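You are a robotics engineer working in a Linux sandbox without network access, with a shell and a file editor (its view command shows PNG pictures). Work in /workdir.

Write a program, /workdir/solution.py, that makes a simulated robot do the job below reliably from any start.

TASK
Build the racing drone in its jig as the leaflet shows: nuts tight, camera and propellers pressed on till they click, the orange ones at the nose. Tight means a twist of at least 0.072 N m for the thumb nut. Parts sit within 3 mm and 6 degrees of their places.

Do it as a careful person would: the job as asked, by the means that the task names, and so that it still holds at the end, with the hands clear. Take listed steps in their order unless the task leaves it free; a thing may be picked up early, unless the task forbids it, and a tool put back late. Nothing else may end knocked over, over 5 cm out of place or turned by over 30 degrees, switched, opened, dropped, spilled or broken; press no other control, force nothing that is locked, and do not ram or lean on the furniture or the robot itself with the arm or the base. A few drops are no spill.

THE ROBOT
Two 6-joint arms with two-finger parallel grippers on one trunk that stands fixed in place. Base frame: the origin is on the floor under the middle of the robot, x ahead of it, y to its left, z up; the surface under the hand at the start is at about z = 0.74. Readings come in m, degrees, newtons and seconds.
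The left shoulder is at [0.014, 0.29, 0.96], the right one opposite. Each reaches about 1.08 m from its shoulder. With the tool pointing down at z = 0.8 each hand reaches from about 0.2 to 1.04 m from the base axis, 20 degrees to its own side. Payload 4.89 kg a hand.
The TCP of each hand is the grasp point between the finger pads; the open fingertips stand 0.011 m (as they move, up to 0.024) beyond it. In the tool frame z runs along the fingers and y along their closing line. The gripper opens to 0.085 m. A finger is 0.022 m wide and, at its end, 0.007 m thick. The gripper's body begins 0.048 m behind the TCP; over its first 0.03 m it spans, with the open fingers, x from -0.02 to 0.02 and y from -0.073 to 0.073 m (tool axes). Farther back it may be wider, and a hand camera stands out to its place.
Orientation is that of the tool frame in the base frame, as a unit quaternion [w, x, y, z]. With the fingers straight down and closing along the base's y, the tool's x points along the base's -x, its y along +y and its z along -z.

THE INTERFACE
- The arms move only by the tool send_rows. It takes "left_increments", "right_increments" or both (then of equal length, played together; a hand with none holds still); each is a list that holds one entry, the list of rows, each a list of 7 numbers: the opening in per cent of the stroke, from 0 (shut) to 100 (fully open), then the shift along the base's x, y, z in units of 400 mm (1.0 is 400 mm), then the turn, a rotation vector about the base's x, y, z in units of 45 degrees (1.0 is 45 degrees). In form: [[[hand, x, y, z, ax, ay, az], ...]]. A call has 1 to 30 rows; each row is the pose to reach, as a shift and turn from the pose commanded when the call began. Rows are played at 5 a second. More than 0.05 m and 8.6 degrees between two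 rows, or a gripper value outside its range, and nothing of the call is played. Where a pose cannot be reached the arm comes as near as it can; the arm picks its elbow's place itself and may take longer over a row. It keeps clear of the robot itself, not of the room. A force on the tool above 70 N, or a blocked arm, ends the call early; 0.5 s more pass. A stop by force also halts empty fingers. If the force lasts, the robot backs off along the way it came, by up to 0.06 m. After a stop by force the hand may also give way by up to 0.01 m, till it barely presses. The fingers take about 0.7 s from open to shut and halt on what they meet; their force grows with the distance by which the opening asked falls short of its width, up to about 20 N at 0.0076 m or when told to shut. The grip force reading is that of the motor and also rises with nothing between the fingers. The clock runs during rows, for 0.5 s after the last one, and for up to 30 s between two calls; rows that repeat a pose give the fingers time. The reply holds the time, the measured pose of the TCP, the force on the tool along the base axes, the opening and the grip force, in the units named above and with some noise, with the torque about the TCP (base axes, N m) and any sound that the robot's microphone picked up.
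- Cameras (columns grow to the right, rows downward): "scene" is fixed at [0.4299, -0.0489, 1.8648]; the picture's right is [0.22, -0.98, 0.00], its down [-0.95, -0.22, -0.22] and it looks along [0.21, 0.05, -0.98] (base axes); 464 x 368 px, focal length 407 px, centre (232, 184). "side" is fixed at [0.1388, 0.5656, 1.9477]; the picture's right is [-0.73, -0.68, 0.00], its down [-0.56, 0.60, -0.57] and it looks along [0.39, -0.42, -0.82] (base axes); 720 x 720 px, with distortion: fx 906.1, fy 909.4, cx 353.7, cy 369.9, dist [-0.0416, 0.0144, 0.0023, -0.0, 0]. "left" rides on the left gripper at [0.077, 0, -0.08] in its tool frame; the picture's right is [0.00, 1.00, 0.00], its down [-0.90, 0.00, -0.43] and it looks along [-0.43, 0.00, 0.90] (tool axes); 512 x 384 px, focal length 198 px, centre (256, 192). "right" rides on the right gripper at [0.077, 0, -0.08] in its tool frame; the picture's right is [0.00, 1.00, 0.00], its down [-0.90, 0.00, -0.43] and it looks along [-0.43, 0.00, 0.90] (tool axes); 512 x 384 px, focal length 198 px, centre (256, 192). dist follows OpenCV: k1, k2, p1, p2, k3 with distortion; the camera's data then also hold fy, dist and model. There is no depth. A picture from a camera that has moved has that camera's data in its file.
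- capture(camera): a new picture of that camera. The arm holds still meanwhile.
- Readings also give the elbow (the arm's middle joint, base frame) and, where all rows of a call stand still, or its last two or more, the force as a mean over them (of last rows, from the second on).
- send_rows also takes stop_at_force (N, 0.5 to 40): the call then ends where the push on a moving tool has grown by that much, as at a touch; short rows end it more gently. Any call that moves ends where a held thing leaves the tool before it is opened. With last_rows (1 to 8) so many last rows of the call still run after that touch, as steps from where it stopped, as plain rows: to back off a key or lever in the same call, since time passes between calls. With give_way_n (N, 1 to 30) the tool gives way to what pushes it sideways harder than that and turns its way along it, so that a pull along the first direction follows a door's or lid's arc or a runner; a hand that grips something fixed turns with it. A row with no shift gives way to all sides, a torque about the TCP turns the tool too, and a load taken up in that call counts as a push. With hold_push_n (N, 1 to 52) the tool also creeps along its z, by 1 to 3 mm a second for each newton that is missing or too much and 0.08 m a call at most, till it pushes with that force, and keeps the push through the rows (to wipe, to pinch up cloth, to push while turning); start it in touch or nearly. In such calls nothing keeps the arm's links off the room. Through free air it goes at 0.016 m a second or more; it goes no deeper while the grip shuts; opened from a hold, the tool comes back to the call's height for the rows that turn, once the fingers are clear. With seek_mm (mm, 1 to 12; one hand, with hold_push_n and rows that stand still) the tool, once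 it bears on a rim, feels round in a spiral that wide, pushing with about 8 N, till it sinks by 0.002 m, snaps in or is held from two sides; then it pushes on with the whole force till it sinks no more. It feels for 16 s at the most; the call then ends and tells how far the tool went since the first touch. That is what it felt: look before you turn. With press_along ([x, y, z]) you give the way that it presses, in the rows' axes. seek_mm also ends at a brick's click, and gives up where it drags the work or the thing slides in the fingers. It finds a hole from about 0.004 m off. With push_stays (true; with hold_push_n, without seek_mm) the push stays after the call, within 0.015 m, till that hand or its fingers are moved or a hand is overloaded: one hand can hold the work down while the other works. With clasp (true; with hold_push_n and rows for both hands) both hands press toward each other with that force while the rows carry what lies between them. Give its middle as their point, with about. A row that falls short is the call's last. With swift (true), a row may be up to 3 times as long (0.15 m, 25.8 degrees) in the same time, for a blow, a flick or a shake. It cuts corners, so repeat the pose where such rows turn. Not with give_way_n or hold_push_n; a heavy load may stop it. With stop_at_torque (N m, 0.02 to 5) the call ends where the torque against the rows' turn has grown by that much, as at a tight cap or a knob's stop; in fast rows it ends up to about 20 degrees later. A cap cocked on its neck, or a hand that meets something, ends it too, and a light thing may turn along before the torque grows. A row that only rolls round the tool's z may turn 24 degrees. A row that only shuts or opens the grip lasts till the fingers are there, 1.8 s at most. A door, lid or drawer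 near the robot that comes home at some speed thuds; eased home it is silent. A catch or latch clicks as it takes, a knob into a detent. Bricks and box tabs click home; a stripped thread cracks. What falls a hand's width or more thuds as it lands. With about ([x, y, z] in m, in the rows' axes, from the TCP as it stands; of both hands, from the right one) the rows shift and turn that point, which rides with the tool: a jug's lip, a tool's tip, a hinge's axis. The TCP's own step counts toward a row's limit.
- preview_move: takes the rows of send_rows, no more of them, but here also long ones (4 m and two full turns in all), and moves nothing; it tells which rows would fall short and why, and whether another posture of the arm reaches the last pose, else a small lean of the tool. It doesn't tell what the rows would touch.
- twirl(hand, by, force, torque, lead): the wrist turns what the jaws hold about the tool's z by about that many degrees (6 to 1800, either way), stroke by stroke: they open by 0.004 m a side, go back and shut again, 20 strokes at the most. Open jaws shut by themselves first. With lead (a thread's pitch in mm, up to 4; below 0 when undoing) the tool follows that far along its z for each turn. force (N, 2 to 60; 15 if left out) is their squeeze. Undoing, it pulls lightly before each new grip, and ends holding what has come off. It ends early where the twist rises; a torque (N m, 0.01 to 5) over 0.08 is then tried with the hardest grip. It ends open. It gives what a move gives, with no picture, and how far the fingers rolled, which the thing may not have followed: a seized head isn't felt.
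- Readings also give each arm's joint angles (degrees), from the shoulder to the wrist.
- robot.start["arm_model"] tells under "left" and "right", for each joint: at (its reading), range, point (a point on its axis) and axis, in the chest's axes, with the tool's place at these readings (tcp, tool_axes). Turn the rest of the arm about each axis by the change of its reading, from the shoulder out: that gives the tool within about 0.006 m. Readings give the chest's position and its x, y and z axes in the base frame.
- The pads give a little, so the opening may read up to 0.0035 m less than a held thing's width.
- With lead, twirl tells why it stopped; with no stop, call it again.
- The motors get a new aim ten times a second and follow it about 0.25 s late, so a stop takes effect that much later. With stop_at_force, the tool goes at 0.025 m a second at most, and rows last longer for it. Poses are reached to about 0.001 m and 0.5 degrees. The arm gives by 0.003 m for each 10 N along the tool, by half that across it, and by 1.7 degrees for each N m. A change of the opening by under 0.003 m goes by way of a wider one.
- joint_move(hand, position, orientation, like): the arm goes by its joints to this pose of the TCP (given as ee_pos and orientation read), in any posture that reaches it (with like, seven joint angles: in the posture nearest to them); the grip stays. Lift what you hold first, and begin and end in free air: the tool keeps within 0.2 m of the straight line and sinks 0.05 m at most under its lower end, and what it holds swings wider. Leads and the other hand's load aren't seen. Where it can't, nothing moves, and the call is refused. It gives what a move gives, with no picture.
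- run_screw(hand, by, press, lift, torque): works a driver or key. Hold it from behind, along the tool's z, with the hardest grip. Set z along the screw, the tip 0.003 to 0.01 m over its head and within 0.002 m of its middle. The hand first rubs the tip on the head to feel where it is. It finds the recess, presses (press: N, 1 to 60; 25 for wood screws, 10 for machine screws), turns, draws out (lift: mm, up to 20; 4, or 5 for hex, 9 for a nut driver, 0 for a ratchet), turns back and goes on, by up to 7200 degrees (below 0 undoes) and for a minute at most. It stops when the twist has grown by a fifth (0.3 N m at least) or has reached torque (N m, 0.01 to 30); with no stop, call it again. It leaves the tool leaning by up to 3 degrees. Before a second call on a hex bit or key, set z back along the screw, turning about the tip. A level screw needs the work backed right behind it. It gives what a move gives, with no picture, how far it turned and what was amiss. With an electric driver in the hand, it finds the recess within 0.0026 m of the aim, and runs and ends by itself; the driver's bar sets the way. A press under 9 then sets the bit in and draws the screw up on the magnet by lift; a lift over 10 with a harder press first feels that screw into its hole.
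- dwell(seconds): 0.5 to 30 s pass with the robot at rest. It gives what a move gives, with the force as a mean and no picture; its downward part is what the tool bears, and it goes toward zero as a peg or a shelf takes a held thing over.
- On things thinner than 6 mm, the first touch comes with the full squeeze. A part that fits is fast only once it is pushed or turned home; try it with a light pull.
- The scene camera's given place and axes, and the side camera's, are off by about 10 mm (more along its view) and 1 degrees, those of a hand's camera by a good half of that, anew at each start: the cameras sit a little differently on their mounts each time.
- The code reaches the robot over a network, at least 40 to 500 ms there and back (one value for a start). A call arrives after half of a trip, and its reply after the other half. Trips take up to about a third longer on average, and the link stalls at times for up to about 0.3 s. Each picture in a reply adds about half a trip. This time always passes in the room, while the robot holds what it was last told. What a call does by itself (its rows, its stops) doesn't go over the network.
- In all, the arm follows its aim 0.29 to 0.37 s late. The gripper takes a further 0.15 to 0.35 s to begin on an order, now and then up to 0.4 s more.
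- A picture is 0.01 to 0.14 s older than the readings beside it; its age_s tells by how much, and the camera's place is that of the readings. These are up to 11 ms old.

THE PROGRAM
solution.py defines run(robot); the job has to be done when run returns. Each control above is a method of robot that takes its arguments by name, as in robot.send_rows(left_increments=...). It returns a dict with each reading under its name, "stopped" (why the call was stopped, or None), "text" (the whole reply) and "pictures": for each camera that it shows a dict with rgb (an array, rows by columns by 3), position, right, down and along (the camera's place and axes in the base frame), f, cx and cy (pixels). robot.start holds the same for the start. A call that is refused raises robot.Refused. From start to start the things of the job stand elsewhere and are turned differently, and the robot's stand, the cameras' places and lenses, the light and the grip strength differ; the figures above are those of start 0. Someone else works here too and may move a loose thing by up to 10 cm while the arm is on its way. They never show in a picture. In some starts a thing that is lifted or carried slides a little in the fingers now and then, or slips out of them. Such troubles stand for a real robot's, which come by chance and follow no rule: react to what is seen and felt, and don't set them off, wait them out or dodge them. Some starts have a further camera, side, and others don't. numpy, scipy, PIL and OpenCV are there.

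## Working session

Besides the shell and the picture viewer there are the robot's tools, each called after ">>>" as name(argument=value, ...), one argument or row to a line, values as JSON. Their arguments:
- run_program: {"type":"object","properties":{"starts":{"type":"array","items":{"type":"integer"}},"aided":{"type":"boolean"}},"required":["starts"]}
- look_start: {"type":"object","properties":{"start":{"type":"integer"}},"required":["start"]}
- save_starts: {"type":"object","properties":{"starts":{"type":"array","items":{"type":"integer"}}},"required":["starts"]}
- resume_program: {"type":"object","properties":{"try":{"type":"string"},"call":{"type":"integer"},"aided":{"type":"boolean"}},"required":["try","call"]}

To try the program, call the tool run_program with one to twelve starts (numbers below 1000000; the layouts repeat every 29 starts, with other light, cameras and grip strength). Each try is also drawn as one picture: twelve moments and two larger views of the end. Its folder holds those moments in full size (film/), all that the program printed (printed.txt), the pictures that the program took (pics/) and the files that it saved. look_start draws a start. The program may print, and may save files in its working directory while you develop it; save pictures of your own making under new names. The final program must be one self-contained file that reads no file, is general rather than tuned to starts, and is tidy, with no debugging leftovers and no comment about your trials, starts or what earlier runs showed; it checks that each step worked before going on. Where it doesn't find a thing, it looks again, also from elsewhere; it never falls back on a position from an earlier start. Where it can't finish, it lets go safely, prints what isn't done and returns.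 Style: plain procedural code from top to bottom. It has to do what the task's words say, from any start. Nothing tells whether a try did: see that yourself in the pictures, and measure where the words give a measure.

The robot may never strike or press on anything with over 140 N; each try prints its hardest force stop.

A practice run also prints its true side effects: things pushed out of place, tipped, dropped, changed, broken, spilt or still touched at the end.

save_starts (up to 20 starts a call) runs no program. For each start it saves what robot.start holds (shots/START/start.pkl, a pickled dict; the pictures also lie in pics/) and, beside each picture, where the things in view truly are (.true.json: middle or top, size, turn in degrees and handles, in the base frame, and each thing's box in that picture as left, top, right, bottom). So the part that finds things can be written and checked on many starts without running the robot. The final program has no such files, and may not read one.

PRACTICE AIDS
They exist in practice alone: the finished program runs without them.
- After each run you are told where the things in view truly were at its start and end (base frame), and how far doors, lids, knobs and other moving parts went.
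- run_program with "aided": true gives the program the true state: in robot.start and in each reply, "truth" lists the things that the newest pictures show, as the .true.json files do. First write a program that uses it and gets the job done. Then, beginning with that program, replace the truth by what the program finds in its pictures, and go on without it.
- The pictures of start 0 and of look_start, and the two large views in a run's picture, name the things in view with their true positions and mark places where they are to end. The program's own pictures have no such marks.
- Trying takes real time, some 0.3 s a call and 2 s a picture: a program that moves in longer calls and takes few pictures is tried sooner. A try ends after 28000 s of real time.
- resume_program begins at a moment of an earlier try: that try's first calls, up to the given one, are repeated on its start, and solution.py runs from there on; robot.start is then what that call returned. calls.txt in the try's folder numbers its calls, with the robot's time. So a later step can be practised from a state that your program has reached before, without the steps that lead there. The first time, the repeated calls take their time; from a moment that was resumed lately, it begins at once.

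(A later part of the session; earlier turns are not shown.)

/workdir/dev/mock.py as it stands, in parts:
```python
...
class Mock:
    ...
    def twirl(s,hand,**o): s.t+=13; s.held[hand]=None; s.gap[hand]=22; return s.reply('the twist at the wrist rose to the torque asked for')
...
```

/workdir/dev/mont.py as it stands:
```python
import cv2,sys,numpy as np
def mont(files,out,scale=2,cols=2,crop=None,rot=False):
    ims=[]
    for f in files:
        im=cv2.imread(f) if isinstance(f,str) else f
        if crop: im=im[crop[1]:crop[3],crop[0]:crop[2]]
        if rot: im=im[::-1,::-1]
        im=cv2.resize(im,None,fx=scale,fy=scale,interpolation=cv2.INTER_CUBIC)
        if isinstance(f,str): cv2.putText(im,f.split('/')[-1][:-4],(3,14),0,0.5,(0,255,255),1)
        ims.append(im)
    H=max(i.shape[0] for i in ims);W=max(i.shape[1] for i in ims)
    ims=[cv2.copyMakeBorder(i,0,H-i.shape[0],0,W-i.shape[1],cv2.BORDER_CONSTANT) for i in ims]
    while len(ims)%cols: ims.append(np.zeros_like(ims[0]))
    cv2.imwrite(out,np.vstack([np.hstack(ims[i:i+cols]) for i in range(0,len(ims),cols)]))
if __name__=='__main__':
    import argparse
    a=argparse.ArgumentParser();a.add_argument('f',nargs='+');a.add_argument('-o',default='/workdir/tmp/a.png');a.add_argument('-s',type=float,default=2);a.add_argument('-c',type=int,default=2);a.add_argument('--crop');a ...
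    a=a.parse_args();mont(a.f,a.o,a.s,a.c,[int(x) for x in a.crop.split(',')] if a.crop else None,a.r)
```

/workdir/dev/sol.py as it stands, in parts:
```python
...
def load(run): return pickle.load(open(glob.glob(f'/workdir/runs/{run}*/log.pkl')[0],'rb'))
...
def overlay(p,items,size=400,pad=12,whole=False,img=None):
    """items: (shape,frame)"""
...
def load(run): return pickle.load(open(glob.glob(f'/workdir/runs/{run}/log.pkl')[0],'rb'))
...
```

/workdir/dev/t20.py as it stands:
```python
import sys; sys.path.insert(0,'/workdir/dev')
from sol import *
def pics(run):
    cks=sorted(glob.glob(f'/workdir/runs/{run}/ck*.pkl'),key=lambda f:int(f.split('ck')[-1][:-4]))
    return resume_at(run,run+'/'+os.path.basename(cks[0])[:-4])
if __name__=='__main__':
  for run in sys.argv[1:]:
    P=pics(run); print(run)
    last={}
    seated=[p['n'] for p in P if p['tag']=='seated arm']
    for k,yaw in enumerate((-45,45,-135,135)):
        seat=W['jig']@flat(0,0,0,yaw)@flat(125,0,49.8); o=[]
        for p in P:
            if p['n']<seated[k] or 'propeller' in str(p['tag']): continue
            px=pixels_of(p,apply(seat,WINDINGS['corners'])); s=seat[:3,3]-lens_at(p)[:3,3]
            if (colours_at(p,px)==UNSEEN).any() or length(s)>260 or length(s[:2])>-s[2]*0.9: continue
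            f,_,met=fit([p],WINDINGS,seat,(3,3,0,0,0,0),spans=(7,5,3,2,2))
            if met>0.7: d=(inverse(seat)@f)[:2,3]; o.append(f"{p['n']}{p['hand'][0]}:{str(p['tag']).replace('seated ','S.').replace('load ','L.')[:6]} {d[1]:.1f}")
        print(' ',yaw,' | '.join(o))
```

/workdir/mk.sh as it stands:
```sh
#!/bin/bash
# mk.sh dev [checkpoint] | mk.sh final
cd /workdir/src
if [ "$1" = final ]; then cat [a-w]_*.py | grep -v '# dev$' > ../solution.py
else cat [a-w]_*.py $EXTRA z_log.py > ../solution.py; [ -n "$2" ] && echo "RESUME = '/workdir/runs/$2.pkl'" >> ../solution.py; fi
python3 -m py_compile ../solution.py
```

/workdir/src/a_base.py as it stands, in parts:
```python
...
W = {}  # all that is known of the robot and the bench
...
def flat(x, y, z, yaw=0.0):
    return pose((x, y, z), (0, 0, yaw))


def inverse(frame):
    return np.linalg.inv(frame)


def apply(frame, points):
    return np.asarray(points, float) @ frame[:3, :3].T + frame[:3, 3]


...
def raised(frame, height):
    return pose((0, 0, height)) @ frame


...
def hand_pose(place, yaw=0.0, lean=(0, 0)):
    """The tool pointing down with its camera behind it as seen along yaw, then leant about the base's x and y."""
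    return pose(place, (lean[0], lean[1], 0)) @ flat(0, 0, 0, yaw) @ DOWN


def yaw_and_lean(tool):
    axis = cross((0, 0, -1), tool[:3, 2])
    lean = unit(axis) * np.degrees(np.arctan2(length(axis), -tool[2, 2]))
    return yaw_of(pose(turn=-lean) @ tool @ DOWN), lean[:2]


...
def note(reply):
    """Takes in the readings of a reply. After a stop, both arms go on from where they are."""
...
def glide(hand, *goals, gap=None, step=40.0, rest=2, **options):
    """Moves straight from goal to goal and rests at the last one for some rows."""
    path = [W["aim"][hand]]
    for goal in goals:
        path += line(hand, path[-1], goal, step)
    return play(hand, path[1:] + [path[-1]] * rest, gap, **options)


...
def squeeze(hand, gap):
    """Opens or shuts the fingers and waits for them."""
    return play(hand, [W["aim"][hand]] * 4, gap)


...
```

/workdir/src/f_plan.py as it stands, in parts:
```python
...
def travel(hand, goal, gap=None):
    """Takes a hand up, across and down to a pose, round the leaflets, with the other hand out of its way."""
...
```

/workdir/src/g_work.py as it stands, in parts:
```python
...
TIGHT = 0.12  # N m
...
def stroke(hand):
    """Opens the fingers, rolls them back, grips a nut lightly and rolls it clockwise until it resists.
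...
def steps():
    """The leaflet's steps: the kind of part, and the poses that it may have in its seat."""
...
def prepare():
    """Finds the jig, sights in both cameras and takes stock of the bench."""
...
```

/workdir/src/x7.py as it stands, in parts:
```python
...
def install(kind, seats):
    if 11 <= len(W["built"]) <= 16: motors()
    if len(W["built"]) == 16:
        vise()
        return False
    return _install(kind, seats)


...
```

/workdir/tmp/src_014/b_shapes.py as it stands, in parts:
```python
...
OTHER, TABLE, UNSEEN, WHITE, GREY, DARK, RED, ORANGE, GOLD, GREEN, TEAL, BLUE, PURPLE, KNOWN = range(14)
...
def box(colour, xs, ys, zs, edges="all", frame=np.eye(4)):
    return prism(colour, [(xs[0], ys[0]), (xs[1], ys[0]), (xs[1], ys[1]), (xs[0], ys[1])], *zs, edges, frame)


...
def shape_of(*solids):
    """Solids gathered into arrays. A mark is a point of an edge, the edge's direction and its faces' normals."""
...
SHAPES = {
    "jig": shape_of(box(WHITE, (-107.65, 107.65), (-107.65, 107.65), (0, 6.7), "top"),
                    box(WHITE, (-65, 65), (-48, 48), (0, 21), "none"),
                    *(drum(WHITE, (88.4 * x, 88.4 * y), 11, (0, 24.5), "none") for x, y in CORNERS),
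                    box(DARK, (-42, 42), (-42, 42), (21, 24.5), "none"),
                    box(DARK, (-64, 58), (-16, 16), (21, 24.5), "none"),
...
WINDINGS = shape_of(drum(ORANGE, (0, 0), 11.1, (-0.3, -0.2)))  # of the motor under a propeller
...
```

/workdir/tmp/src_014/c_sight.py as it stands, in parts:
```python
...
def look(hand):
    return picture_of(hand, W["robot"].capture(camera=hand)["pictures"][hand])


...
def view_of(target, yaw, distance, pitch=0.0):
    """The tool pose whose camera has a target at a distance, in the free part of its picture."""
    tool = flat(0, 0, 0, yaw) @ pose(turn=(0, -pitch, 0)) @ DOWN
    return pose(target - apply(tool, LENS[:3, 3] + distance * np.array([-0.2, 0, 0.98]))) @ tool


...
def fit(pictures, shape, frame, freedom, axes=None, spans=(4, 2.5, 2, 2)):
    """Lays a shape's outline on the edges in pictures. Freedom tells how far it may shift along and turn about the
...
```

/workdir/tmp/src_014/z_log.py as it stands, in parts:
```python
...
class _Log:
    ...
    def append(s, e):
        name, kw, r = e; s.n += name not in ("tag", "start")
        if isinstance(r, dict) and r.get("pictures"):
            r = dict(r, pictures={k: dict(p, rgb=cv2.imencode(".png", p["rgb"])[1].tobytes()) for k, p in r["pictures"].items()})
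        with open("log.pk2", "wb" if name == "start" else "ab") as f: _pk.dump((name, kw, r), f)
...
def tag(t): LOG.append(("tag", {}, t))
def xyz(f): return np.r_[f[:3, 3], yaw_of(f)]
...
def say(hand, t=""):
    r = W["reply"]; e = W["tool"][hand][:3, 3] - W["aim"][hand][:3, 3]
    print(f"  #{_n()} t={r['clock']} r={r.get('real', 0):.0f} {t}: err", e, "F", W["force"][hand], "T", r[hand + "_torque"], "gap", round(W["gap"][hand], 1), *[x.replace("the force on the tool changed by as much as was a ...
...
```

```bash
cd /workdir; for s in 47 72 51; do echo "== $s"; grep -E "^motors|^[0-9.]+ [0-9.]+ F| at -?[0-9]+:" runs/016_start$s/out.txt | cut -c1-190; done; echo == 81; grep -E "^motors" runs/016_start81/out.txt;  grep -A14 "MOVE camera" runs/016_start81/out.txt | cut -c1-190
```

```text
== 47
motors 45: [0.79 1.04] 1.0 135: [0.04 0.74] 1.0 -135: [ 0.14 -0.08] 1.0 -45: [0.37 1.68] 1.0 top [-3.3   0.8  60.5   2.24] jig [-0.23  0.44  0.    0.05]
motors 45: [0.73 0.96] 1.0 135: [-0.32  0.8 ] 0.9 -135: [0.08 0.21] 0.9 -45: [0.61 1.55] 1.0 top [ 0.68 -0.05 60.5   0.01] jig [-0.04  0.27  0.    0.04]
motors 45: [1.36 3.27] 1.0 135: [-0.32 -1.22] 1.0 -135: [-0.15  0.25] 1.0 -45: [0.8 5.6] 1.0 top [ 0.93 -0.16 60.5   0.25] jig [-0.07  0.3   0.    0.11]
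motors 45: [0.38 3.11] 1.0 135: [-0.2   1.56] 0.9 -135: [ 0.88 -1.46] 1.0 -45: [0.67 3.57] 1.0 top [-0.12 -0.89 60.5  -0.21] jig [-0.15 -0.05  0.    0.07]
motors 45: [-0.17  2.32] 0.9 135: [-0.45  1.28] 1.0 -135: [ 0.81 -2.29] 0.9 -45: [0.37 2.44] 1.0 top [-0.31 -0.94 60.5  -0.52] jig [-0.47  0.2   0.    0.05]
motors 45: [0.9  3.52] 1.0 135: [0.31 0.82] 1.0 -135: [-0.13 -2.55] 1.0 -45: [-0.26  4.  ] 1.0 top [-0.02  0.18 60.5   0.17] jig [-0.03  0.51  0.    0.01]
  #518 t=1325.2 r=1 at 45: err [0.52 0.35 0.39] F [-0.1 -0.2  0.2] T [-0.02, 0.0, -0.01] gap 46.4
38 38.3 F [-0.1  -0.07 -0.05] off [ 0.62 -0.12  0.39] T [0.0, 0.01, -0.02]
34.5 34.4 F [ 0.24 -0.03  0.05] off [ 0.69 -0.19  0.39] T [-0.01, -0.02, -0.01]
31 31.4 F [0.11 0.33 0.26] off [ 0.69 -0.05  0.49] T [-0.01, 0.0, -0.01]
27.5 28.0 F [-0.07  0.23  0.  ] off [0.62 0.02 0.49] T [0.0, 0.02, -0.02]
24 28.0 F [-0.06 -0.06  0.37] off [0.62 0.02 0.59] T [-0.02, 0.0, -0.01]
motors 45: [0.58 0.72] 1.0 135: [-0.42 -0.65] 1.0 -135: [ 0.23 -3.37] 0.9 -45: [0.71 1.87] 1.0 top [ 0.32 -0.65 60.5  -0.97] jig [-0.33  0.44  0.   -0.02]
  #532 t=1357.8 r=2 at 135: err [-0.31  0.24 -0.01] F [-1.3  0.6  0.5] T [0.0, 0.0, 0.01] gap 46.4
38 38.2 F [0.11 0.07 0.09] off [ 0.39  0.04 -0.11] T [0.0, 0.0, -0.01]
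34.5 34.9 F [-0.36 -0.15 -0.15] off [ 0.39  0.04 -0.11] T [0.01, 0.03, -0.05]
31 30.7 F [-0.1   0.24 -0.04] off [ 0.39  0.04 -0.11] T [0.0, 0.0, 0.02]
27.5 28.1 F [ 0.28 -0.31  0.16] off [ 0.39 -0.1  -0.01] T [0.03, -0.01, 0.02]
24 28.1 F [-0.11 -0.01  0.22] off [ 0.39 -0.1   0.09] T [0.02, -0.03, -0.03]
motors 45: [0.37 1.56] 1.0 135: [-0.33  0.6 ] 1.0 -135: [ 0.59 -2.74] 0.9 -45: [0.52 2.35] 1.0 top [ 0.11 -0.7  60.5  -0.59] jig [-0.25  0.4   0.    0.09]
  #546 t=1389.8 r=1 at -135: err [ 0.11 -0.08 -0.41] F [ 0.7 -0.3  0.1] T [0.01, 0.01, 0.0] gap 45.9
38 37.9 F [ 0.09  0.06 -0.12] off [-0.02  0.14 -0.31] T [-0.01, 0.0, 0.0]
34.5 35.1 F [ 0.04 -0.    0.  ] off [-0.02  0.14 -0.31] T [0.01, 0.0, -0.01]
31 30.8 F [-0.04 -0.53  0.2 ] off [-0.09  0.07 -0.31] T [0.0, 0.02, -0.03]
27.5 27.8 F [-0.09 -0.69  0.33] off [-0.09 -0.07 -0.21] T [0.0, 0.0, -0.02]
24 27.8 F [ 0.26 -0.28  0.33] off [-0.09 -0.22 -0.11] T [0.05, -0.03, 0.0]
motors 45: [0.46 3.78] 1.0 135: [-0.54  2.53] 1.0 -135: [ 0.4  -0.17] 1.0 -45: [0.6  4.68] 1.0 top [ 0.26 -0.74 60.5   0.43] jig [-0.44  0.18  0.    0.07]
  #559 t=1419.6 r=2 at -45: err [-0.17  0.13 -0.01] F [-0.9  0.3 -0.6] T [0.04, -0.02, 0.05] gap 45.9
38 38.0 F [-0.11  0.12  0.01] off [-0.21 -0.02 -0.01] T [0.01, 0.03, 0.01]
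34.5 35.2 F [0.04 0.47 0.12] off [-0.21  0.12  0.19] T [-0.02, -0.03, -0.02]
31 31.2 F [-0.08  0.62  0.26] off [-0.28  0.19  0.19] T [0.01, -0.02, 0.01]
27.5 28.1 F [0.09 0.79 0.32] off [-0.21  0.4   0.39] T [0.03, 0.02, 0.01]
24 28.1 F [0.01 0.39 0.18] off [-0.21  0.54  0.49] T [0.0, -0.02, -0.02]
motors 45: [0.27 0.47] 1.0 135: [-0.32 -0.61] 1.0 -135: [ 0.65 -3.74] 0.9 -45: [0.61 1.08] 1.0 top [ 0.05 -0.78 60.5  -1.38] jig [-0.44  0.41  0.    0.02]
== 72
motors 45: [-0.35 -0.34] 0.9 135: [0.14 1.22] 0.9 -135: [ 0.4  -0.45] 1.0 -45: [-0.42  0.81] 1.0 top [-0.29  1.13 60.5   2.42] jig [-0.32  0.31  0.   -0.  ]
motors 45: [-0.34 -0.25] 1.0 135: [0.08 1.41] 0.9 -135: [ 0.52 -0.37] 0.9 -45: [-0.46  0.72] 1.0 top [-0.02  0.21 60.5   0.11] jig [-0.33  0.16  0.   -0.03]
motors 45: [-0.13  0.69] 0.9 135: [-0.66  1.74] 0.9 -135: [ 0.36 -1.88] 0.9 -45: [0.46 5.27] 1.0 top [ 0.74 -0.66 60.5   0.79] jig [-0.2  -0.1   0.    0.06]
motors 45: [-0.48 -2.57] 1.0 135: [-0.8  -0.89] 0.9 -135: [ 0.18 -1.92] 1.0 -45: [0.55 1.69] 1.0 top [ 0.89 -0.86 60.5  -1.23] jig [-0.11  0.12  0.   -0.02]
motors 45: [-0.12 -2.58] 0.8 135: [-0.98 -0.78] 1.0 -135: [-0.   -1.28] 0.9 -45: [0.91 2.4 ] 1.0 top [ 1.02 -0.74 60.5  -0.13] jig [-0.15  0.07  0.   -0.  ]
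motors 45: [ 0.76 -1.27] 0.8 135: [-0.21 -1.23] 1.0 -135: [-1.2  -1.57] 0.9 -45: [0.04 4.  ] 1.0 top [ 1.32  0.54 60.5   0.56] jig [-0.03  0.35  0.   -0.04]
  #426 t=992.9 r=1 at 45: err [ 0.27  0.17 -0.11] F [-0.5  0.4  0.8] T [-0.01, -0.01, -0.02] gap 46.2
38 38.1 F [ 0.04  0.11 -0.06] off [ 0.31 -0.07 -0.01] T [-0.03, -0.02, -0.04]
34.5 34.0 F [-0.08 -0.15  0.19] off [ 0.31 -0.07 -0.01] T [0.04, 0.0, 0.02]
31 31.2 F [ 0.15  0.02 -0.01] off [ 0.31 -0.07 -0.01] T [0.03, -0.01, 0.0]
27.5 27.9 F [-0.15 -0.23  0.24] off [ 0.31 -0.07 -0.01] T [-0.02, -0.02, 0.0]
24 27.9 F [-0.04 -0.15  0.1 ] off [ 0.31 -0.21 -0.01] T [0.0, 0.01, 0.0]
motors 45: [0.9  0.16] 1.0 135: [0.04 0.26] 0.9 -135: [-0.68 -0.47] 1.0 -45: [-0.01  4.92] 1.0 top [ 0.71  0.4  60.5   0.92] jig [-0.29  0.36  0.   -0.1 ]
  #438 t=1016.6 r=1 at 135: err [ 0.04 -0.39 -0.01] F [-1.2  0.5  0.4] T [0.0, -0.01, 0.01] gap 46.0
38 38.2 F [-0.13 -0.05  0.  ] off [-0.31  0.25 -0.11] T [0.03, -0.02, 0.01]
34.5 34.2 F [-0.01 -0.09 -0.06] off [-0.31  0.25 -0.11] T [0.01, 0.0, 0.0]
31 31.1 F [-0.01 -0.06  0.02] off [-0.31  0.25 -0.11] T [0.04, 0.02, 0.0]
27.5 27.9 F [ 0.06 -0.16 -0.02] off [-0.31  0.11 -0.01] T [0.0, -0.03, 0.01]
24 27.9 F [ 0.19 -0.19  0.09] off [-0.31  0.11 -0.01] T [0.03, -0.02, 0.0]
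motors 45: [0.7  0.33] 1.0 135: [-0.21  0.27] 1.0 -135: [-0.87 -0.29] 0.9 -45: [0.05 4.8 ] 1.0 top [ 1.09  0.25 60.5   1.36] jig [ 0.08  0.31  0.   -0.03]
  #451 t=1042.2 r=1 at -135: err [-0.2   0.19  0.19] F [-0.2  1.1 -0.7] T [0.03, 0.01, 0.01] gap 46.2
38 37.9 F [-0.06 -0.01  0.1 ] off [ 0.01 -0.27  0.19] T [0.03, 0.01, -0.01]
34.5 33.8 F [-0.13  0.07 -0.07] off [ 0.01 -0.27  0.29] T [-0.01, -0.01, -0.03]
31 31.0 F [ 0.24  0.13 -0.11] off [ 0.01 -0.27  0.19] T [0.03, -0.02, 0.0]
27.5 28.1 F [ 0.01 -0.09  0.38] off [-0.06 -0.2   0.29] T [-0.02, -0.02, 0.0]
24 28.1 F [-0.06  0.11  0.24] off [ 0.01 -0.27  0.29] T [0.03, -0.05, 0.02]
motors 45: [0.55 0.03] 1.0 135: [-0.18  0.33] 1.0 -135: [-0.81 -0.29] 0.9 -45: [0.16 4.65] 1.0 top [ 1.03  0.34 60.5  -0.23] jig [0.05 0.24 0.   0.01]
  #462 t=1064.5 r=2 at -45: err [ 0.02 -0.26  0.09] F [ 0.4 -0.2 -1.2] T [0.01, 0.0, 0.0] gap 45.7
38 38.1 F [ 0.06 -0.01  0.17] off [ 0.2  -0.17  0.19] T [-0.01, 0.01, 0.01]
34.5 34.8 F [ 0.1  -0.03  0.08] off [ 0.13 -0.09  0.29] T [0.0, 0.0, 0.03]
31 31.4 F [0.59 1.18 0.5 ] off [0.2  0.12 0.39] T [0.01, -0.09, -0.03]
27.5 28.4 F [0.46 1.19 0.32] off [0.34 0.26 0.49] T [0.02, -0.01, 0.02]
24 28.0 F [0.42 0.63 0.12] off [ 0.34 -0.17  0.59] T [0.0, -0.01, 0.02]
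motors 45: [-0.19 -3.7 ] 0.9 135: [-0.59 -2.54] 0.9 -135: [-0.06 -3.71] 0.9 -45: [0.28 0.3 ] 1.0 top [ 0.77 -0.56 60.5  -0.57] jig [-0.27  0.27  0.   -0.02]
== 51
motors 45: [0.43 0.46] 0.9 135: [0.01 0.42] 0.8 -135: [ 0.16 -0.18] 0.7 -45: [ 0.21 -0.07] 0.9 top [ 0.67  2.12 60.5   4.23] jig [ 0.06  0.15  0.   -0.04]
motors 45: [0.23 0.7 ] 1.0 135: [0.2  0.46] 0.9 -135: [ 0.36 -0.11] 0.8 -45: [ 0.34 -0.09] 0.9 top [ 0.43  0.21 60.5   0.15] jig [-0.13  0.08  0.   -0.05]
motors 45: [0.1  3.06] 1.0 135: [-0.2   1.76] 0.8 -135: [ 0.12 -0.6 ] 0.8 -45: [0.29 2.8 ] 0.9 top [ 0.41 -0.71 60.5   0.37] jig [-0.17  0.02  0.    0.02]
motors 45: [0.02 1.21] 1.0 135: [-0.02  0.34] 0.8 -135: [ 0.79 -1.71] 0.8 -45: [0.4  0.99] 0.9 top [ 0.17 -0.92 60.5  -0.79] jig [-0.2   0.05  0.    0.02]
motors 45: [0.98 0.83] 0.9 135: [ 0.34 -1.6 ] 0.9 -135: [-0.12 -2.52] 0.8 -45: [0.24 0.69] 0.8 top [ 0.65  0.08 60.5  -0.82] jig [-0.17  0.43  0.   -0.05]
motors 45: [0.75 1.48] 1.0 135: [-0.68  0.36] 0.9 -135: [-0.01  0.22] 0.8 -45: [0.83 2.42] 0.9 top [ 1.26 -0.63 60.5   0.34] jig [0.33 0.12 0.   0.03]
  #445 t=1124.0 r=1 at 45: err [-0.21  1.   -0.31] F [ 0.1  0.2 -0.3] T [0.0, 0.02, -0.02] gap 45.8
38 38.0 F [0.16 0.03 0.1 ] off [ 0.56  0.85 -0.31] T [0.03, -0.01, 0.0]
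34.5 35.2 F [ 0.09 -0.06 -0.1 ] off [ 0.56  0.85 -0.31] T [0.01, 0.01, -0.03]
31 30.9 F [-0.24  0.09 -0.05] off [ 0.56  0.85 -0.31] T [-0.02, 0.01, -0.02]
27.5 28.0 F [-0.1   0.07  0.06] off [ 0.49  0.92 -0.31] T [0.01, -0.03, 0.0]
24 28.0 F [-0.11 -0.06  0.19] off [ 0.49  0.92 -0.21] T [-0.02, 0.02, -0.03]
motors 45: [0.67 0.97] 0.9 135: [-0.8 -0. ] 0.9 -135: [ 0.04 -0.05] 0.8 -45: [1.25 2.12] 0.9 top [ 1.32 -0.76 60.5  -0.12] jig [0.16 0.11 0.   0.06]
  #461 t=1158.1 r=1 at 135: err [ 0.87  0.26 -0.71] F [-0.3 -0.3  0.4] T [0.01, -0.02, -0.02] gap 46.1
38 37.9 F [ 0.18 -0.04  0.09] off [-0.43 -0.79 -0.71] T [-0.02, 0.01, 0.04]
34.5 34.9 F [ 0.15 -0.13  0.05] off [-0.43 -0.79 -0.71] T [-0.01, -0.01, 0.01]
31 31.7 F [-0.03  0.01 -0.07] off [-0.43 -0.79 -0.71] T [0.0, -0.01, 0.01]
27.5 28.1 F [ 0.52  0.23 -0.08] off [-0.36 -0.72 -0.71] T [-0.01, -0.02, 0.0]
24 28.1 F [-0.06  0.13  0.05] off [-0.36 -0.72 -0.61] T [-0.01, -0.05, 0.0]
motors 45: [0.74 0.78] 1.0 135: [-0.25 -0.51] 0.9 -135: [ 0.29 -1.  ] 0.8 -45: [0.91 1.39] 1.0 top [ 1.   -0.5  60.5  -0.85] jig [-0.29  0.21  0.   -0.01]
  #477 t=1192.7 r=1 at -135: err [-0.29  0.83  0.49] F [-0.6  1.  -1.5] T [-0.02, 0.0, 0.0] gap 46.1
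38 37.7 F [-0.16  0.17  0.06] off [-0.45 -0.72  0.49] T [0.04, 0.03, -0.01]
34.5 34.8 F [ 0.1   0.01 -0.26] off [-0.45 -0.72  0.49] T [0.0, 0.0, -0.01]
31 30.9 F [-0.05 -0.21  0.07] off [-0.45 -0.72  0.49] T [0.0, 0.02, -0.02]
27.5 27.9 F [-0.08 -0.06 -0.04] off [-0.45 -0.72  0.49] T [0.0, 0.01, -0.01]
24 27.9 F [ 0.13 -0.09  0.3 ] off [-0.38 -0.79  0.59] T [-0.04, 0.06, -0.03]
motors 45: [0.81 0.69] 1.0 135: [-0.45 -0.62] 0.8 -135: [ 0.1  -0.72] 0.8 -45: [1.   1.68] 0.9 top [ 1.2  -0.65 60.5   0.06] jig [-0.02  0.19  0.    0.02]
  #493 t=1227.4 r=1 at -45: err [ 0.53  0.57 -0.91] F [ 0.5  0.1 -0.3] T [-0.03, -0.03, 0.01] gap 46.6
38 38.4 F [ 0.1  -0.06  0.22] off [ 0.04  0.85 -0.81] T [-0.02, 0.0, -0.01]
34.5 34.1 F [-0.17 -0.06 -0.06] off [-0.03  0.78 -0.81] T [0.04, -0.04, -0.03]
31 31.2 F [-0.01 -0.09  0.13] off [ 0.04  0.85 -0.81] T [0.01, -0.01, 0.02]
27.5 28.0 F [-0.09 -0.15  0.1 ] off [ 0.04  0.85 -0.81] T [0.02, 0.01, 0.02]
24 28.0 F [0.02 0.01 0.2 ] off [ 0.04  0.85 -0.71] T [-0.01, 0.01, -0.01]
motors 45: [0.61 0.61] 0.9 135: [-0.17 -0.5 ] 0.9 -135: [ 0.45 -1.12] 0.8 -45: [0.85 1.16] 0.9 top [ 0.82 -0.66 60.5  -0.81] jig [-0.2   0.27  0.    0.01]
== 81
motors 45: [-0.27  0.03] 0.9 135: [-0.16 -0.5 ] 0.9 -135: [0.32 0.53] 0.8 -45: [-0.85  0.05] 0.9 top [-0.19  0.16 60.5   4.5 ] jig [-0.38 -0.07  0.   -0.06]
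motors 45: [-0.29 -0.15] 0.8 135: [-0.1  -0.58] 0.9 -135: [0.18 0.39] 0.9 -45: [-0.69 -0.03] 1.0 top [ 0.02  0.78 60.5   0.22] jig [-0.3   0.12  0.   -0.04]
motors 45: [-0.73  1.08] 1.0 135: [-0.43  0.19] 0.9 -135: [0.84 0.18] 0.8 -45: [0.15 3.56] 0.9 top [-0.18 -0.75 60.5   0.63] jig [-0.5  -0.18  0.   -0.  ]
motors 45: [-0.32  0.61] 0.9 135: [-0.15  0.75] 0.9 -135: [ 0.02 -0.25] 0.8 -45: [0.14 2.86] 0.9 top [ 0.34 -0.45 60.5  -0.12] jig [-0.19 -0.07  0.   -0.02]
motors 45: [-0.21  2.17] 0.9 135: [-0.42  2.29] 0.8 -135: [-0.11  1.33] 0.8 -45: [-0.04  3.88] 0.9 top [ 0.3  -0.33 60.5   0.48] jig [-0.32 -0.24  0.    0.04]
motors 45: [-0.01  2.16] 1.0 135: [-0.53  2.39] 0.9 -135: [-0.04  1.67] 0.7 -45: [0.43 3.68] 0.9 top [ 0.58 -0.46 60.5   0.76] jig [-0.21  0.    0.    0.08]
MOVE camera left aside 80 [1109.79  225.47  740.    114.44] tool [-20.56 -16.86 -44.94] -> [609.83  73.77 740.   120.  ] [-15.   -12.42 -46.36]
  examine camera [0.7  0.87] [1109.3   227.52  740.    -72.15] 0.84 moved [-1.18  9.21  0.  ] raw 0.0
MOVE camera left aside 74 [1109.3   227.52  740.    -72.15] tool [-27.15 -21.91 -42.71] -> [678.17 174.23 740.   -60.  ] [-15.   -12.42 -46.36]
  examine camera [0.84 0.84] [1109.76  227.57  740.    -72.04] 0.84 moved [0.45 0.04 0.  ] raw 0.0
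  examine camera [0.82 0.89] [1109.96  227.31  740.    -71.35] 0.84 moved [ 0.15 -0.29  0.  ] raw -1.0
  #199 t=363.8 r=1 shut: err [-0.83  0.01  1.16] F [-0.9  0.1  1.5] T [-0.02, -0.04, -0.02] gap 19.1
  load False [ 0.   -0.11 -0.09] [ 0.09  1.99 -1.58] 0.37 px 0.74
  load True [-0.1  -0.09 -0.8 ] [ 0.16  2.61 -3.92] 0.43 px 2.09
  #204 t=372.8 r=3 put down 0.0: err [0. 0. 0.] F [ 0.  -0.7  0.9] T [-0.01, -0.01, 0.04] gap 19.1 stopped in row 11 (left hand): FORCE
MOVE camera left final 6 [678.17 174.23 740.   -60.  ] tool [-60.  -0.  -0.] -> [716.2   19.92 764.8    0.05] [ 0.05  0.   -0.  ]
  examine camera [0.47 0.81] [679.27 175.8  740.   -13.95] 0.8 moved [-1.77 -1.54  0.  ] raw 0.0
MOVE camera left final 5 [679.27 175.8  740.   -13.95] tool [-13.95  -0.    -0.  ] -> [716.2   19.92 764.8    0.05] [ 0.05  0.   -0.  ]
  examine camera [0.81 0.81] [678.64 175.8  740.   -15.19] 0.78 moved [-0.58  0.    0.  ] raw 0.0
  examine camera [0.75 0.78] [678.62 175.77 740.   -14.65] 0.75 moved [-0.04 -0.03  0.  ] raw 0.1
  #216 t=393.0 r=2 shut: err [0.38 0.33 0.41] F [0.3 0.7 0.4] T [-0.01, -0.01, -0.03] gap 19.2
  load False [ 0.26 -0.02 -0.14] [-0.03  0.77 -0.16] 0.83 px 0.17
  load True [-0.85  0.03 -0.87] [-0.04  0.16  0.63] 0.32 px 1.99
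  #220 t=397.6 r=3 NOT ON: err [-0.08  0.48  0.2 ] F [ 0.5 -0.5 -0.6] T [0.01, -0.01, -0.01] gap 19.2
  load True [ 0.17 -0.04 -0.06] [-0.01  0.97  0.18] 1.0 px 0.13
  #225 t=406.0 r=2 put down -0.2: err [0. 0. 0.] F [-0.3 -1.1  1.1] T [-0.01, 0.01, -0.01] gap 18.8 stopped in row 12 (left hand): FORCE
MOVE camera left final 2 [616.35  54.   740.     0.  ] tool [ 0.  0. -0.] -> [716.2   19.92 764.8    0.05] [ 0.05  0.   -0.  ]
  examine camera [0.82 0.82] [616.58  54.66 740.    -0.92] 0.82 moved [0.25 0.66 0.  ] raw 0.0
  examine camera [0.8  0.81] [616.48  54.64 740.    -0.8 ] 0.81 moved [-0.1  -0.02  0.  ] raw 0.2
  #234 t=421.3 r=1 shut: err [ 0.32 -0.64 -0.39] F [ 0.  -0.2 -0.3] T [0.02, -0.03, -0.01] gap 18.6
  load False [0.62 0.02 0.2 ] [-0.    0.8  -0.26] 0.9 px 0.9
  load True [-0.75 -0.   -0.71] [-0.05  0.13  0.76] 0.37 px 1.71
  #243 t=434.0 r=1 settled: err [-0.22 -0.02 -0.1 ] F [-0.2 -1.  -0.3] T [0.03, -0.03, -0.01] gap 18.6
  #244 t=437.4 r=10 touch 0.4 side [-0.82 -0.82]: err [0. 0. 0.] F [ 0.1 -0.2  1. ] T [0.04, -0.11, 0.04] gap 18.6 heard: snap stopped in row 14 (left hand): FORCE
  seated [-0.7   1.85  0.   -1.23] 0.25 0.32
CHECKPOINT 247 built 7 cpu 37
MOVE standoff left final 9 [624.   2. 740.   0.] tool [ 0.  0. -0.] -> [800.97  54.   770.2    0.05] [ 0.05  0.   -0.  ]
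  examine standoff [0.86 0.86] [624.35   0.37 739.8    0.  ] 0.84 moved [ 0.35 -1.63 -0.2 ] raw 0.2
  examine standoff [0.83 0.83] [624.21   0.78 739.8    0.  ] 0.83 moved [-0.14  0.42  0.  ] raw -2.2
  #257 t=459.0 r=2 shut: err [ 0.19 -0.58  0.1 ] F [ 0.9  0.3 -0.3] T [0.02, -0.02, 0.01] gap 11.7
  load False [ 0.57 -0.13  1.08] [ 0.12 -2.92  0.02] 1.0 px 0.83
```

```bash
cd /workdir; python - <<'E'
import json,glob
j=json.load(open(glob.glob('shots/0/pics/*scene*.true.json')[0])); print([k for k in j]); 
for k in j:
    if k!='things': print(k,j[k])
print(j['things'][0]); print(j['things'][-2]); print({k for t in j['things'] for k in t})
E
ls start0 start0/pics
```

```text
['time_s', 'things']
time_s 0.0
{'name': 'motor arm', 'centre': [0.512, 0.198, 0.757], 'size': [0.126, 0.031, 0.034], 'yaw': -40.0, 'tilt': 0, 'foot_top_z': [0.74, 0.774], 'box': [142, 221, 174, 246]}
{'name': 'push-on propeller', 'centre': [0.834, -0.252, 0.748], 'size': [0.127, 0.016, 0.017], 'yaw': -88.0, 'tilt': 0, 'foot_top_z': [0.74, 0.757], 'box': [314, 152, 358, 161]}
{'centre', 'size', 'tilt', 'yaw', 'name', 'box', 'foot_top_z'}
start0:
pics

start0/pics:
000_left.json
000_left.png
000_right.json
000_right.png
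000_scene.json
000_scene.png
000_side.json
000_side.png
```

View /workdir/start0/pics/000_side.png

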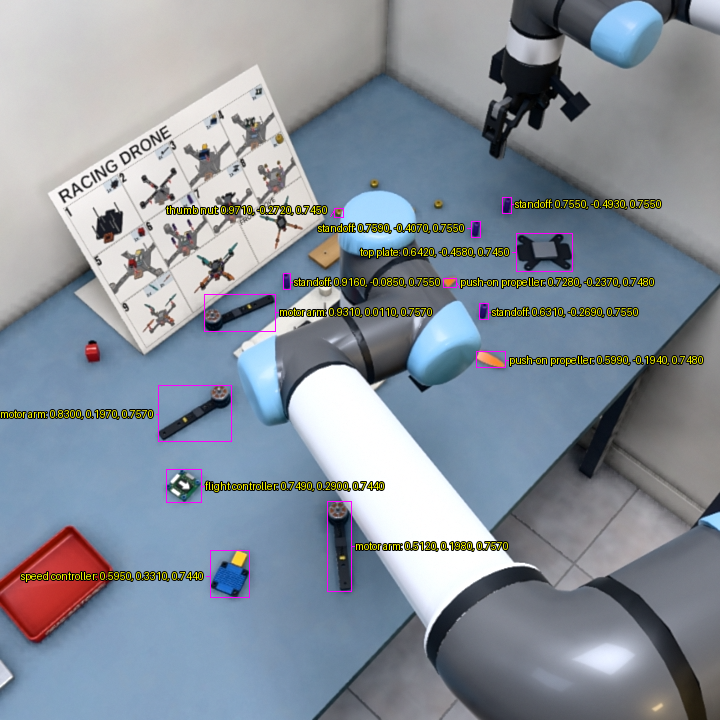

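```bash
cd /workdir; grep "CHECKPOINT.*built 12" runs/014_start{20,21,28}/out.txt; grep -c "seek" runs/014_start{20,21,28}/out.txt; python - <<'E'
import sys; sys.path.insert(0,'/workdir/dev')
from sol import *
from t20 import pics
P=[p for p in pics('016_start72') if p['tag']=='motors']
FR=shape_of(box(DARK,(-42,42),(-42,42),(21,24.5),"top"),box(DARK,(-64,58),(-16,16),(21,24.5),"top"))
ims=[overlay(p,[(FR,W['jig'])],600,45) for p in (P[0],P[2])]
cv2.imwrite('tmp/p.png',np.hstack(ims))
E
```

```text
runs/014_start20/out.txt:CHECKPOINT 286 built 12 cpu 32
runs/014_start21/out.txt:CHECKPOINT 293 built 12 cpu 32
runs/014_start28/out.txt:CHECKPOINT 304 built 12 cpu 35
runs/014_start20/out.txt:1
runs/014_start21/out.txt:4
runs/014_start28/out.txt:2
```

View /workdir/tmp/p.png

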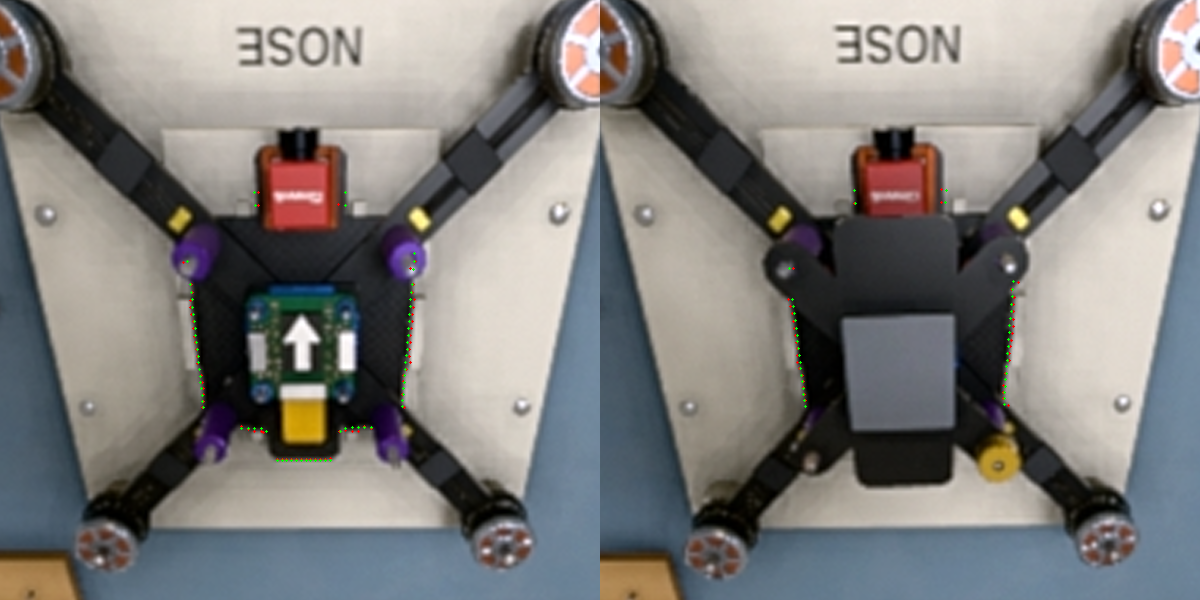

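```bash
cd /workdir; cat > src/x8.py <<'E'


SIDES = shape_of(box(DARK, (-22, 22), (-42, 42), (21, 24.5), "top"))
SIDES["mark_colours"] = SIDES["mark_colours"][np.abs(SIDES["marks"][:, 0, 1]) > 41.9]
SIDES["marks"] = SIDES["marks"][np.abs(SIDES["marks"][:, 0, 1]) > 41.9]


def motors(hand, text):
    tag("motors")
    travel(hand, view_of(apply(W["jig"], (0, 0, 50)), 0, 200, 12), 20)
    p = look(hand); o = []
    for yaw in (45, 135, -135, -45):
        seat = W["jig"] @ flat(0, 0, 0, yaw) @ flat(125, 0, 49.8)
        f, _, met = fit([p], WINDINGS, seat, (3, 3, 0, 0, 0, 0), spans=(8, 6, 4, 3, 2, 2))
        o.append((inverse(seat) @ f)[:2, 3])
    r, t = np.array(o).T
    t = t - (np.roll(r, -1) - np.roll(r, 1)) / 2
    f, _, met = fit([p], SIDES, W["jig"], (0, 3, 0, 0, 0, 3)); f = xyz(inverse(W["jig"]) @ f)
    g, _, met = fit([p], SHAPES["top plate"], W["jig"] @ flat(0, 0, 60.5), (3, 3, 0, 0, 0, 3))
    print(f"motors {text:12}", "rel", (t - 2.18 * f[3]).round(1), "frame", np.round([(r[0] - r[1] - r[2] + r[3]) / 2.83, f[1], f[3]], 2), "top", xyz(inverse(W["jig"]) @ g)[[0, 1, 3]])


def tighten(hand, goal):
    def back():
        travel(hand, raised(at, 15), 20); glide(hand, at, step=5, rest=1)
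        print("   axis off", W["tool"][hand][:3, 3] - at[:3, 3])
    def peek(text):
        squeeze(hand, 20); glide(hand, raised(W["aim"][hand], 20), step=10, rest=0); motors(hand, text)
    at = hand_pose(raised(goal, 0.8)[:3, 3], yaw_and_lean(W["aim"][hand])[0])
    peek("slipped on"); back()
    for k in range(8):
        resisted = stroke(hand)
        if k in (0, 2, 5) or resisted:
            peek(f"stroke {k + 1}"); back()
        if resisted:
            break
    reply = note(W["robot"].twirl(hand=hand, by=720, force=15, torque=TIGHT, lead=0.5))
    W["aim"][hand] = W["tool"][hand]
    say(hand, "twirl"); peek("twirl")
    return True


def build():
    prepare()
    motors("right", "start")
    for kind, seats in steps()[12:14]:
        install(kind, seats)
    return []
E
EXTRA=x8.py ./mk.sh dev 014_start20/ck286
```

```text
(no output)
```

>>> resume_program(
  try="014_start20",
  call=286,
)

```text
start 20: the program ran to its end; ended at 928 s after 134 calls; force stops 0; side effects: none; picture: runs/017_start20/film.png
truly, at the start (base frame, m): motor arm middle [0.452, 0.229, 0.757], turned -24.0 degrees; motor arm middle [0.491, 0.101, 0.757], turned -47.0 degrees; motor arm middle [0.822, 0.316, 0.757], turned 167.0 degrees; motor arm middle [0.811, 0.035, 0.757], turned 66.0 degrees; speed controller middle [0.696, 0.25, 0.744], turned 117.0 degrees; flight controller middle [0.454, 0.338, 0.744], turned 72.0 degrees; standoff middle [0.949, -0.397, 0.755], turned 3.0 degrees; standoff middle [0.687, 0.124, 0.763], turned 35.0 degrees; standoff middle [0.572, -0.422, 0.755], turned -53.0 degrees; standoff middle [0.731, -0.267, 0.755], turned 158.0 degrees; top plate middle [0.626, -0.334, 0.745], turned -88.0 degrees; push-on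 propeller middle [0.477, -0.121, 0.748], turned 51.0 degrees; push-on propeller middle [0.685, -0.186, 0.748], turned -86.0 degrees; push-on propeller middle [0.607, -0.186, 0.748], turned -116.0 degrees; push-on propeller middle [0.753, -0.173, 0.748], turned 78.0 degrees; thumb nut middle [0.762, -0.277, 0.745], turned 149.0 degrees
truly, at the end (base frame, m): motor arm middle [0.612, 0.074, 0.782], turned 135.0 degrees; motor arm middle [0.723, -0.033, 0.782], turned -42.0 degrees; motor arm middle [0.613, -0.034, 0.782], turned -136.0 degrees; motor arm middle [0.721, 0.075, 0.782], turned 45.0 degrees; speed controller middle [0.677, 0.02, 0.776], turned -89.0 degrees; flight controller middle [0.667, 0.02, 0.785], turned -89.0 degrees; standoff middle [0.634, -0.014, 0.786], turned 5.0 degrees; standoff middle [0.701, 0.054, 0.786], turned 34.0 degrees; standoff middle [0.702, -0.014, 0.786], turned -48.0 degrees; standoff middle [0.633, 0.053, 0.786], turned 156.0 degrees; top plate middle [0.667, 0.019, 0.806], turned -89.0 degrees; push-on propeller middle [0.477, -0.121, 0.748], turned 51.0 degrees; push-on propeller middle [0.685, -0.186, 0.748], turned -86.0 degrees; push-on propeller middle [0.607, -0.186, 0.748], turned -116.0 degrees; push-on propeller middle [0.753, -0.173, 0.748], turned 78.0 degrees; thumb nut middle [0.701, 0.054, 0.809], turned 133.0 degrees
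MB 156 real 938 cpu 10 The drone is built.
```

```bash
cd /workdir; grep -E "^motors|axis off|stroke|twirl|seek|touch" runs/017_start20/out.txt | cut -c1-170
```

```text
motors start        rel [-2.5 -1.9 -3.2 -2.9] frame [ 0.27 -1.1   1.16] top [0.47 0.5  0.13]
  #308 t=595.4 r=17 touch 0.3 side [ 0.35 -0.17]: err [0. 0. 0.] F [0.4 0.4 0.5] T [-0.01, 0.01, -0.03] gap 14.0 stopped in row 11 (right hand): FORCE
motors slipped on   rel [-2.2 -2.2 -3.1 -2.7] frame [-0.16 -0.96  1.22] top [0.2  0.27 0.23]
   axis off [ 0.25 -0.27 -0.2 ]
  #315 t=612.0 r=40 stroke [700.1  53.9 830.6]: err [ 0.05  0.13 -0.6 ] F [ 0.   0.8 -0.1] T [0.01, -0.02, 0.02] gap 13.9
motors stroke 1     rel [-3.6 -3.2 -3.8 -1.4] frame [-0.33 -1.15  1.56] top [0.22 0.21 0.49]
   axis off [ 0.25  0.43 -0.1 ]
  #322 t=631.9 r=58 stroke [700.2  54.  830.6]: err [ 0.15  0.23 -0.6 ] F [-0.4  0.2 -0.5] T [0.01, -0.02, -0.03] gap 13.9
  #323 t=640.1 r=54 stroke [699.9  54.1 830.7]: err [-0.15  0.33 -0.5 ] F [ 0.2  0.2 -0.1] T [-0.02, 0.04, -0.02] gap 13.9
motors stroke 3     rel [-3.4 -3.  -3.7 -0.1] frame [ 0.01 -1.09  1.51] top [0.52 0.04 0.49]
   axis off [-0.05  0.03 -0.4 ]
  #330 t=659.9 r=32 stroke [700.1  54.3 830.6]: err [ 0.05  0.53 -0.6 ] F [-1.1 -0.7 -0.7] T [0.0, -0.04, 0.01] gap 14.1
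  #331 t=668.0 r=48 stroke [700.3  53.8 830.7]: err [ 0.25  0.03 -0.5 ] F [ 0.  -0.6 -0.1] T [0.03, -0.05, 0.02] gap 14.1
  #332 t=676.2 r=43 stroke [700.3  54.2 830.9]: err [ 0.25  0.43 -0.3 ] F [-0.1  0.9  0.5] T [0.05, 0.01, 0.04] gap 14.1
motors stroke 6     rel [-0.6 -0.5 -1.4  3. ] frame [-0.13 -1.23  0.32] top [0.42 0.07 0.5 ]
   axis off [ 0.05 -0.57 -0.1 ]
  #339 t=696.0 r=37 stroke [700.6  54.1 830.9]: err [ 0.55  0.33 -0.3 ] F [-0.5  0.3  0.6] T [0.02, 0.0, 0.0] gap 14.9
  #340 t=701.8 r=10 stroke [700.2  53.9 831.2]: err [0. 0. 0.] F [-0.6  0.2  0. ] T [-0.03, 0.01, 0.06] gap 14.7 stopped in row 19 (right hand): the torque grew by the am
motors stroke 8     rel [-4.2 -6.1 -2.6 -1. ] frame [ 0.14 -0.49  0.71] top [ 0.42 -0.12 -1.49]
   axis off [ 0.35 -0.07  0.3 ]
  #348 t=729.6 r=34 twirl: err [0. 0. 0.] F [0.5 0.1 0.3] T [0.02, 0.02, -0.03] gap 22.9 fingers rolled: 0.0 strokes: 2 stopped: the twist at the wrist rose to the torque
motors twirl        rel [-2.9 -4.6 -0.7  0.6] frame [-0.   -1.34 -0.  ] top [ 0.2  -0.03 -1.42]
  #371 t=767.9 r=4 touch 5.3 side [ 0.2  -0.12]: err [0. 0. 0.] F [0.2 0.6 0.5] T [0.01, 0.0, -0.01] gap 14.5 stopped in row 6 (right hand): FORCE
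  #372 t=775.9 r=35 seek 0.4 side [ 0.2  -0.52]: err [0. 0. 0.] F [0.3 1.5 0.6] T [0.01, -0.01, -0.01] gap 14.0 the right tool went since the first touch: [0.0002, -0.000
motors slipped on   rel [-2.2 -3.1 -3.   0.8] frame [ 0.42 -1.07  0.77] top [ 0.52 -1.06 -0.41]
   axis off [-0.2  -0.22 -0.1 ]
  #379 t=792.5 r=19 stroke [632.2  53.7 830.7]: err [-0.3  -0.32 -1.  ] F [ 0.1 -0.3  0. ] T [-0.01, 0.04, 0.01] gap 14.7
motors stroke 1     rel [-0.9 -1.8 -0.4  2.4] frame [-0.33 -1.36  0.04] top [-0.    0.22 -0.63]
   axis off [-0.3   0.08 -0.4 ]
  #386 t=813.8 r=22 stroke [633.1  53.6 830.9]: err [ 0.6  -0.42 -0.8 ] F [ 1.3  0.6 -0.4] T [0.0, 0.02, 0.02] gap 14.6
  #387 t=821.9 r=22 stroke [632.9  54.1 831.6]: err [ 0.4   0.08 -0.1 ] F [ 1.   0.  -0.2] T [0.0, 0.03, 0.03] gap 14.6
motors stroke 3     rel [-3.6 -4.2 -3.6 -0.3] frame [ 0.21 -0.99  1.3 ] top [ 0.48 -0.34 -0.66]
   axis off [ 0.5   0.18 -0.4 ]
  #394 t=842.7 r=28 stroke [632.9  53.4 830.9]: err [ 0.4  -0.62 -0.8 ] F [-0.3  0.2  0.2] T [0.02, 0.0, 0.0] gap 14.2
  #395 t=850.9 r=36 stroke [632.5  54.1 830.6]: err [ 0.    0.08 -1.1 ] F [0.8 0.1 0.2] T [0.0, -0.01, -0.01] gap 14.2
  #396 t=858.8 r=34 stroke [632.9  53.8 830.6]: err [ 0.4  -0.22 -1.1 ] F [-0.9  0.  -0.1] T [-0.03, 0.0, 0.02] gap 14.2
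motors stroke 6     rel [-4.1 -5.  -5.9 -1.5] frame [ 0.45 -0.9   1.91] top [ 0.56 -0.21 -0.39]
   axis off [-0.1   0.08 -0.2 ]
  #403 t=878.9 r=29 stroke [632.8  53.8 831.4]: err [ 0.3  -0.22 -0.3 ] F [ 1.4 -0.1  0.4] T [0.03, 0.01, 0.1] gap 15.0
  #404 t=884.9 r=17 stroke [632.8  54.4 831.3]: err [0. 0. 0.] F [-0.1  0.7  0.3] T [0.0, 0.02, -0.07] gap 13.9 stopped in row 19 (right hand): the torque grew by the amo
motors stroke 8     rel [-2.8 -3.3 -5.3 -0.1] frame [ 0.43 -1.04  0.55] top [ 0.32 -0.87 -1.12]
   axis off [-0.2  -0.52 -0.1 ]
  #412 t=913.1 r=49 twirl: err [0. 0. 0.] F [ 0.2 -0.3  0.9] T [0.03, 0.01, 0.03] gap 23.0 fingers rolled: 20.0 strokes: 2 stopped: the twist at the wrist rose to the tor
motors twirl        rel [4.1 3.6 1.7 6.8] frame [ 0.37 -0.02 -1.22] top [ 0.32 -0.68  0.49]
```

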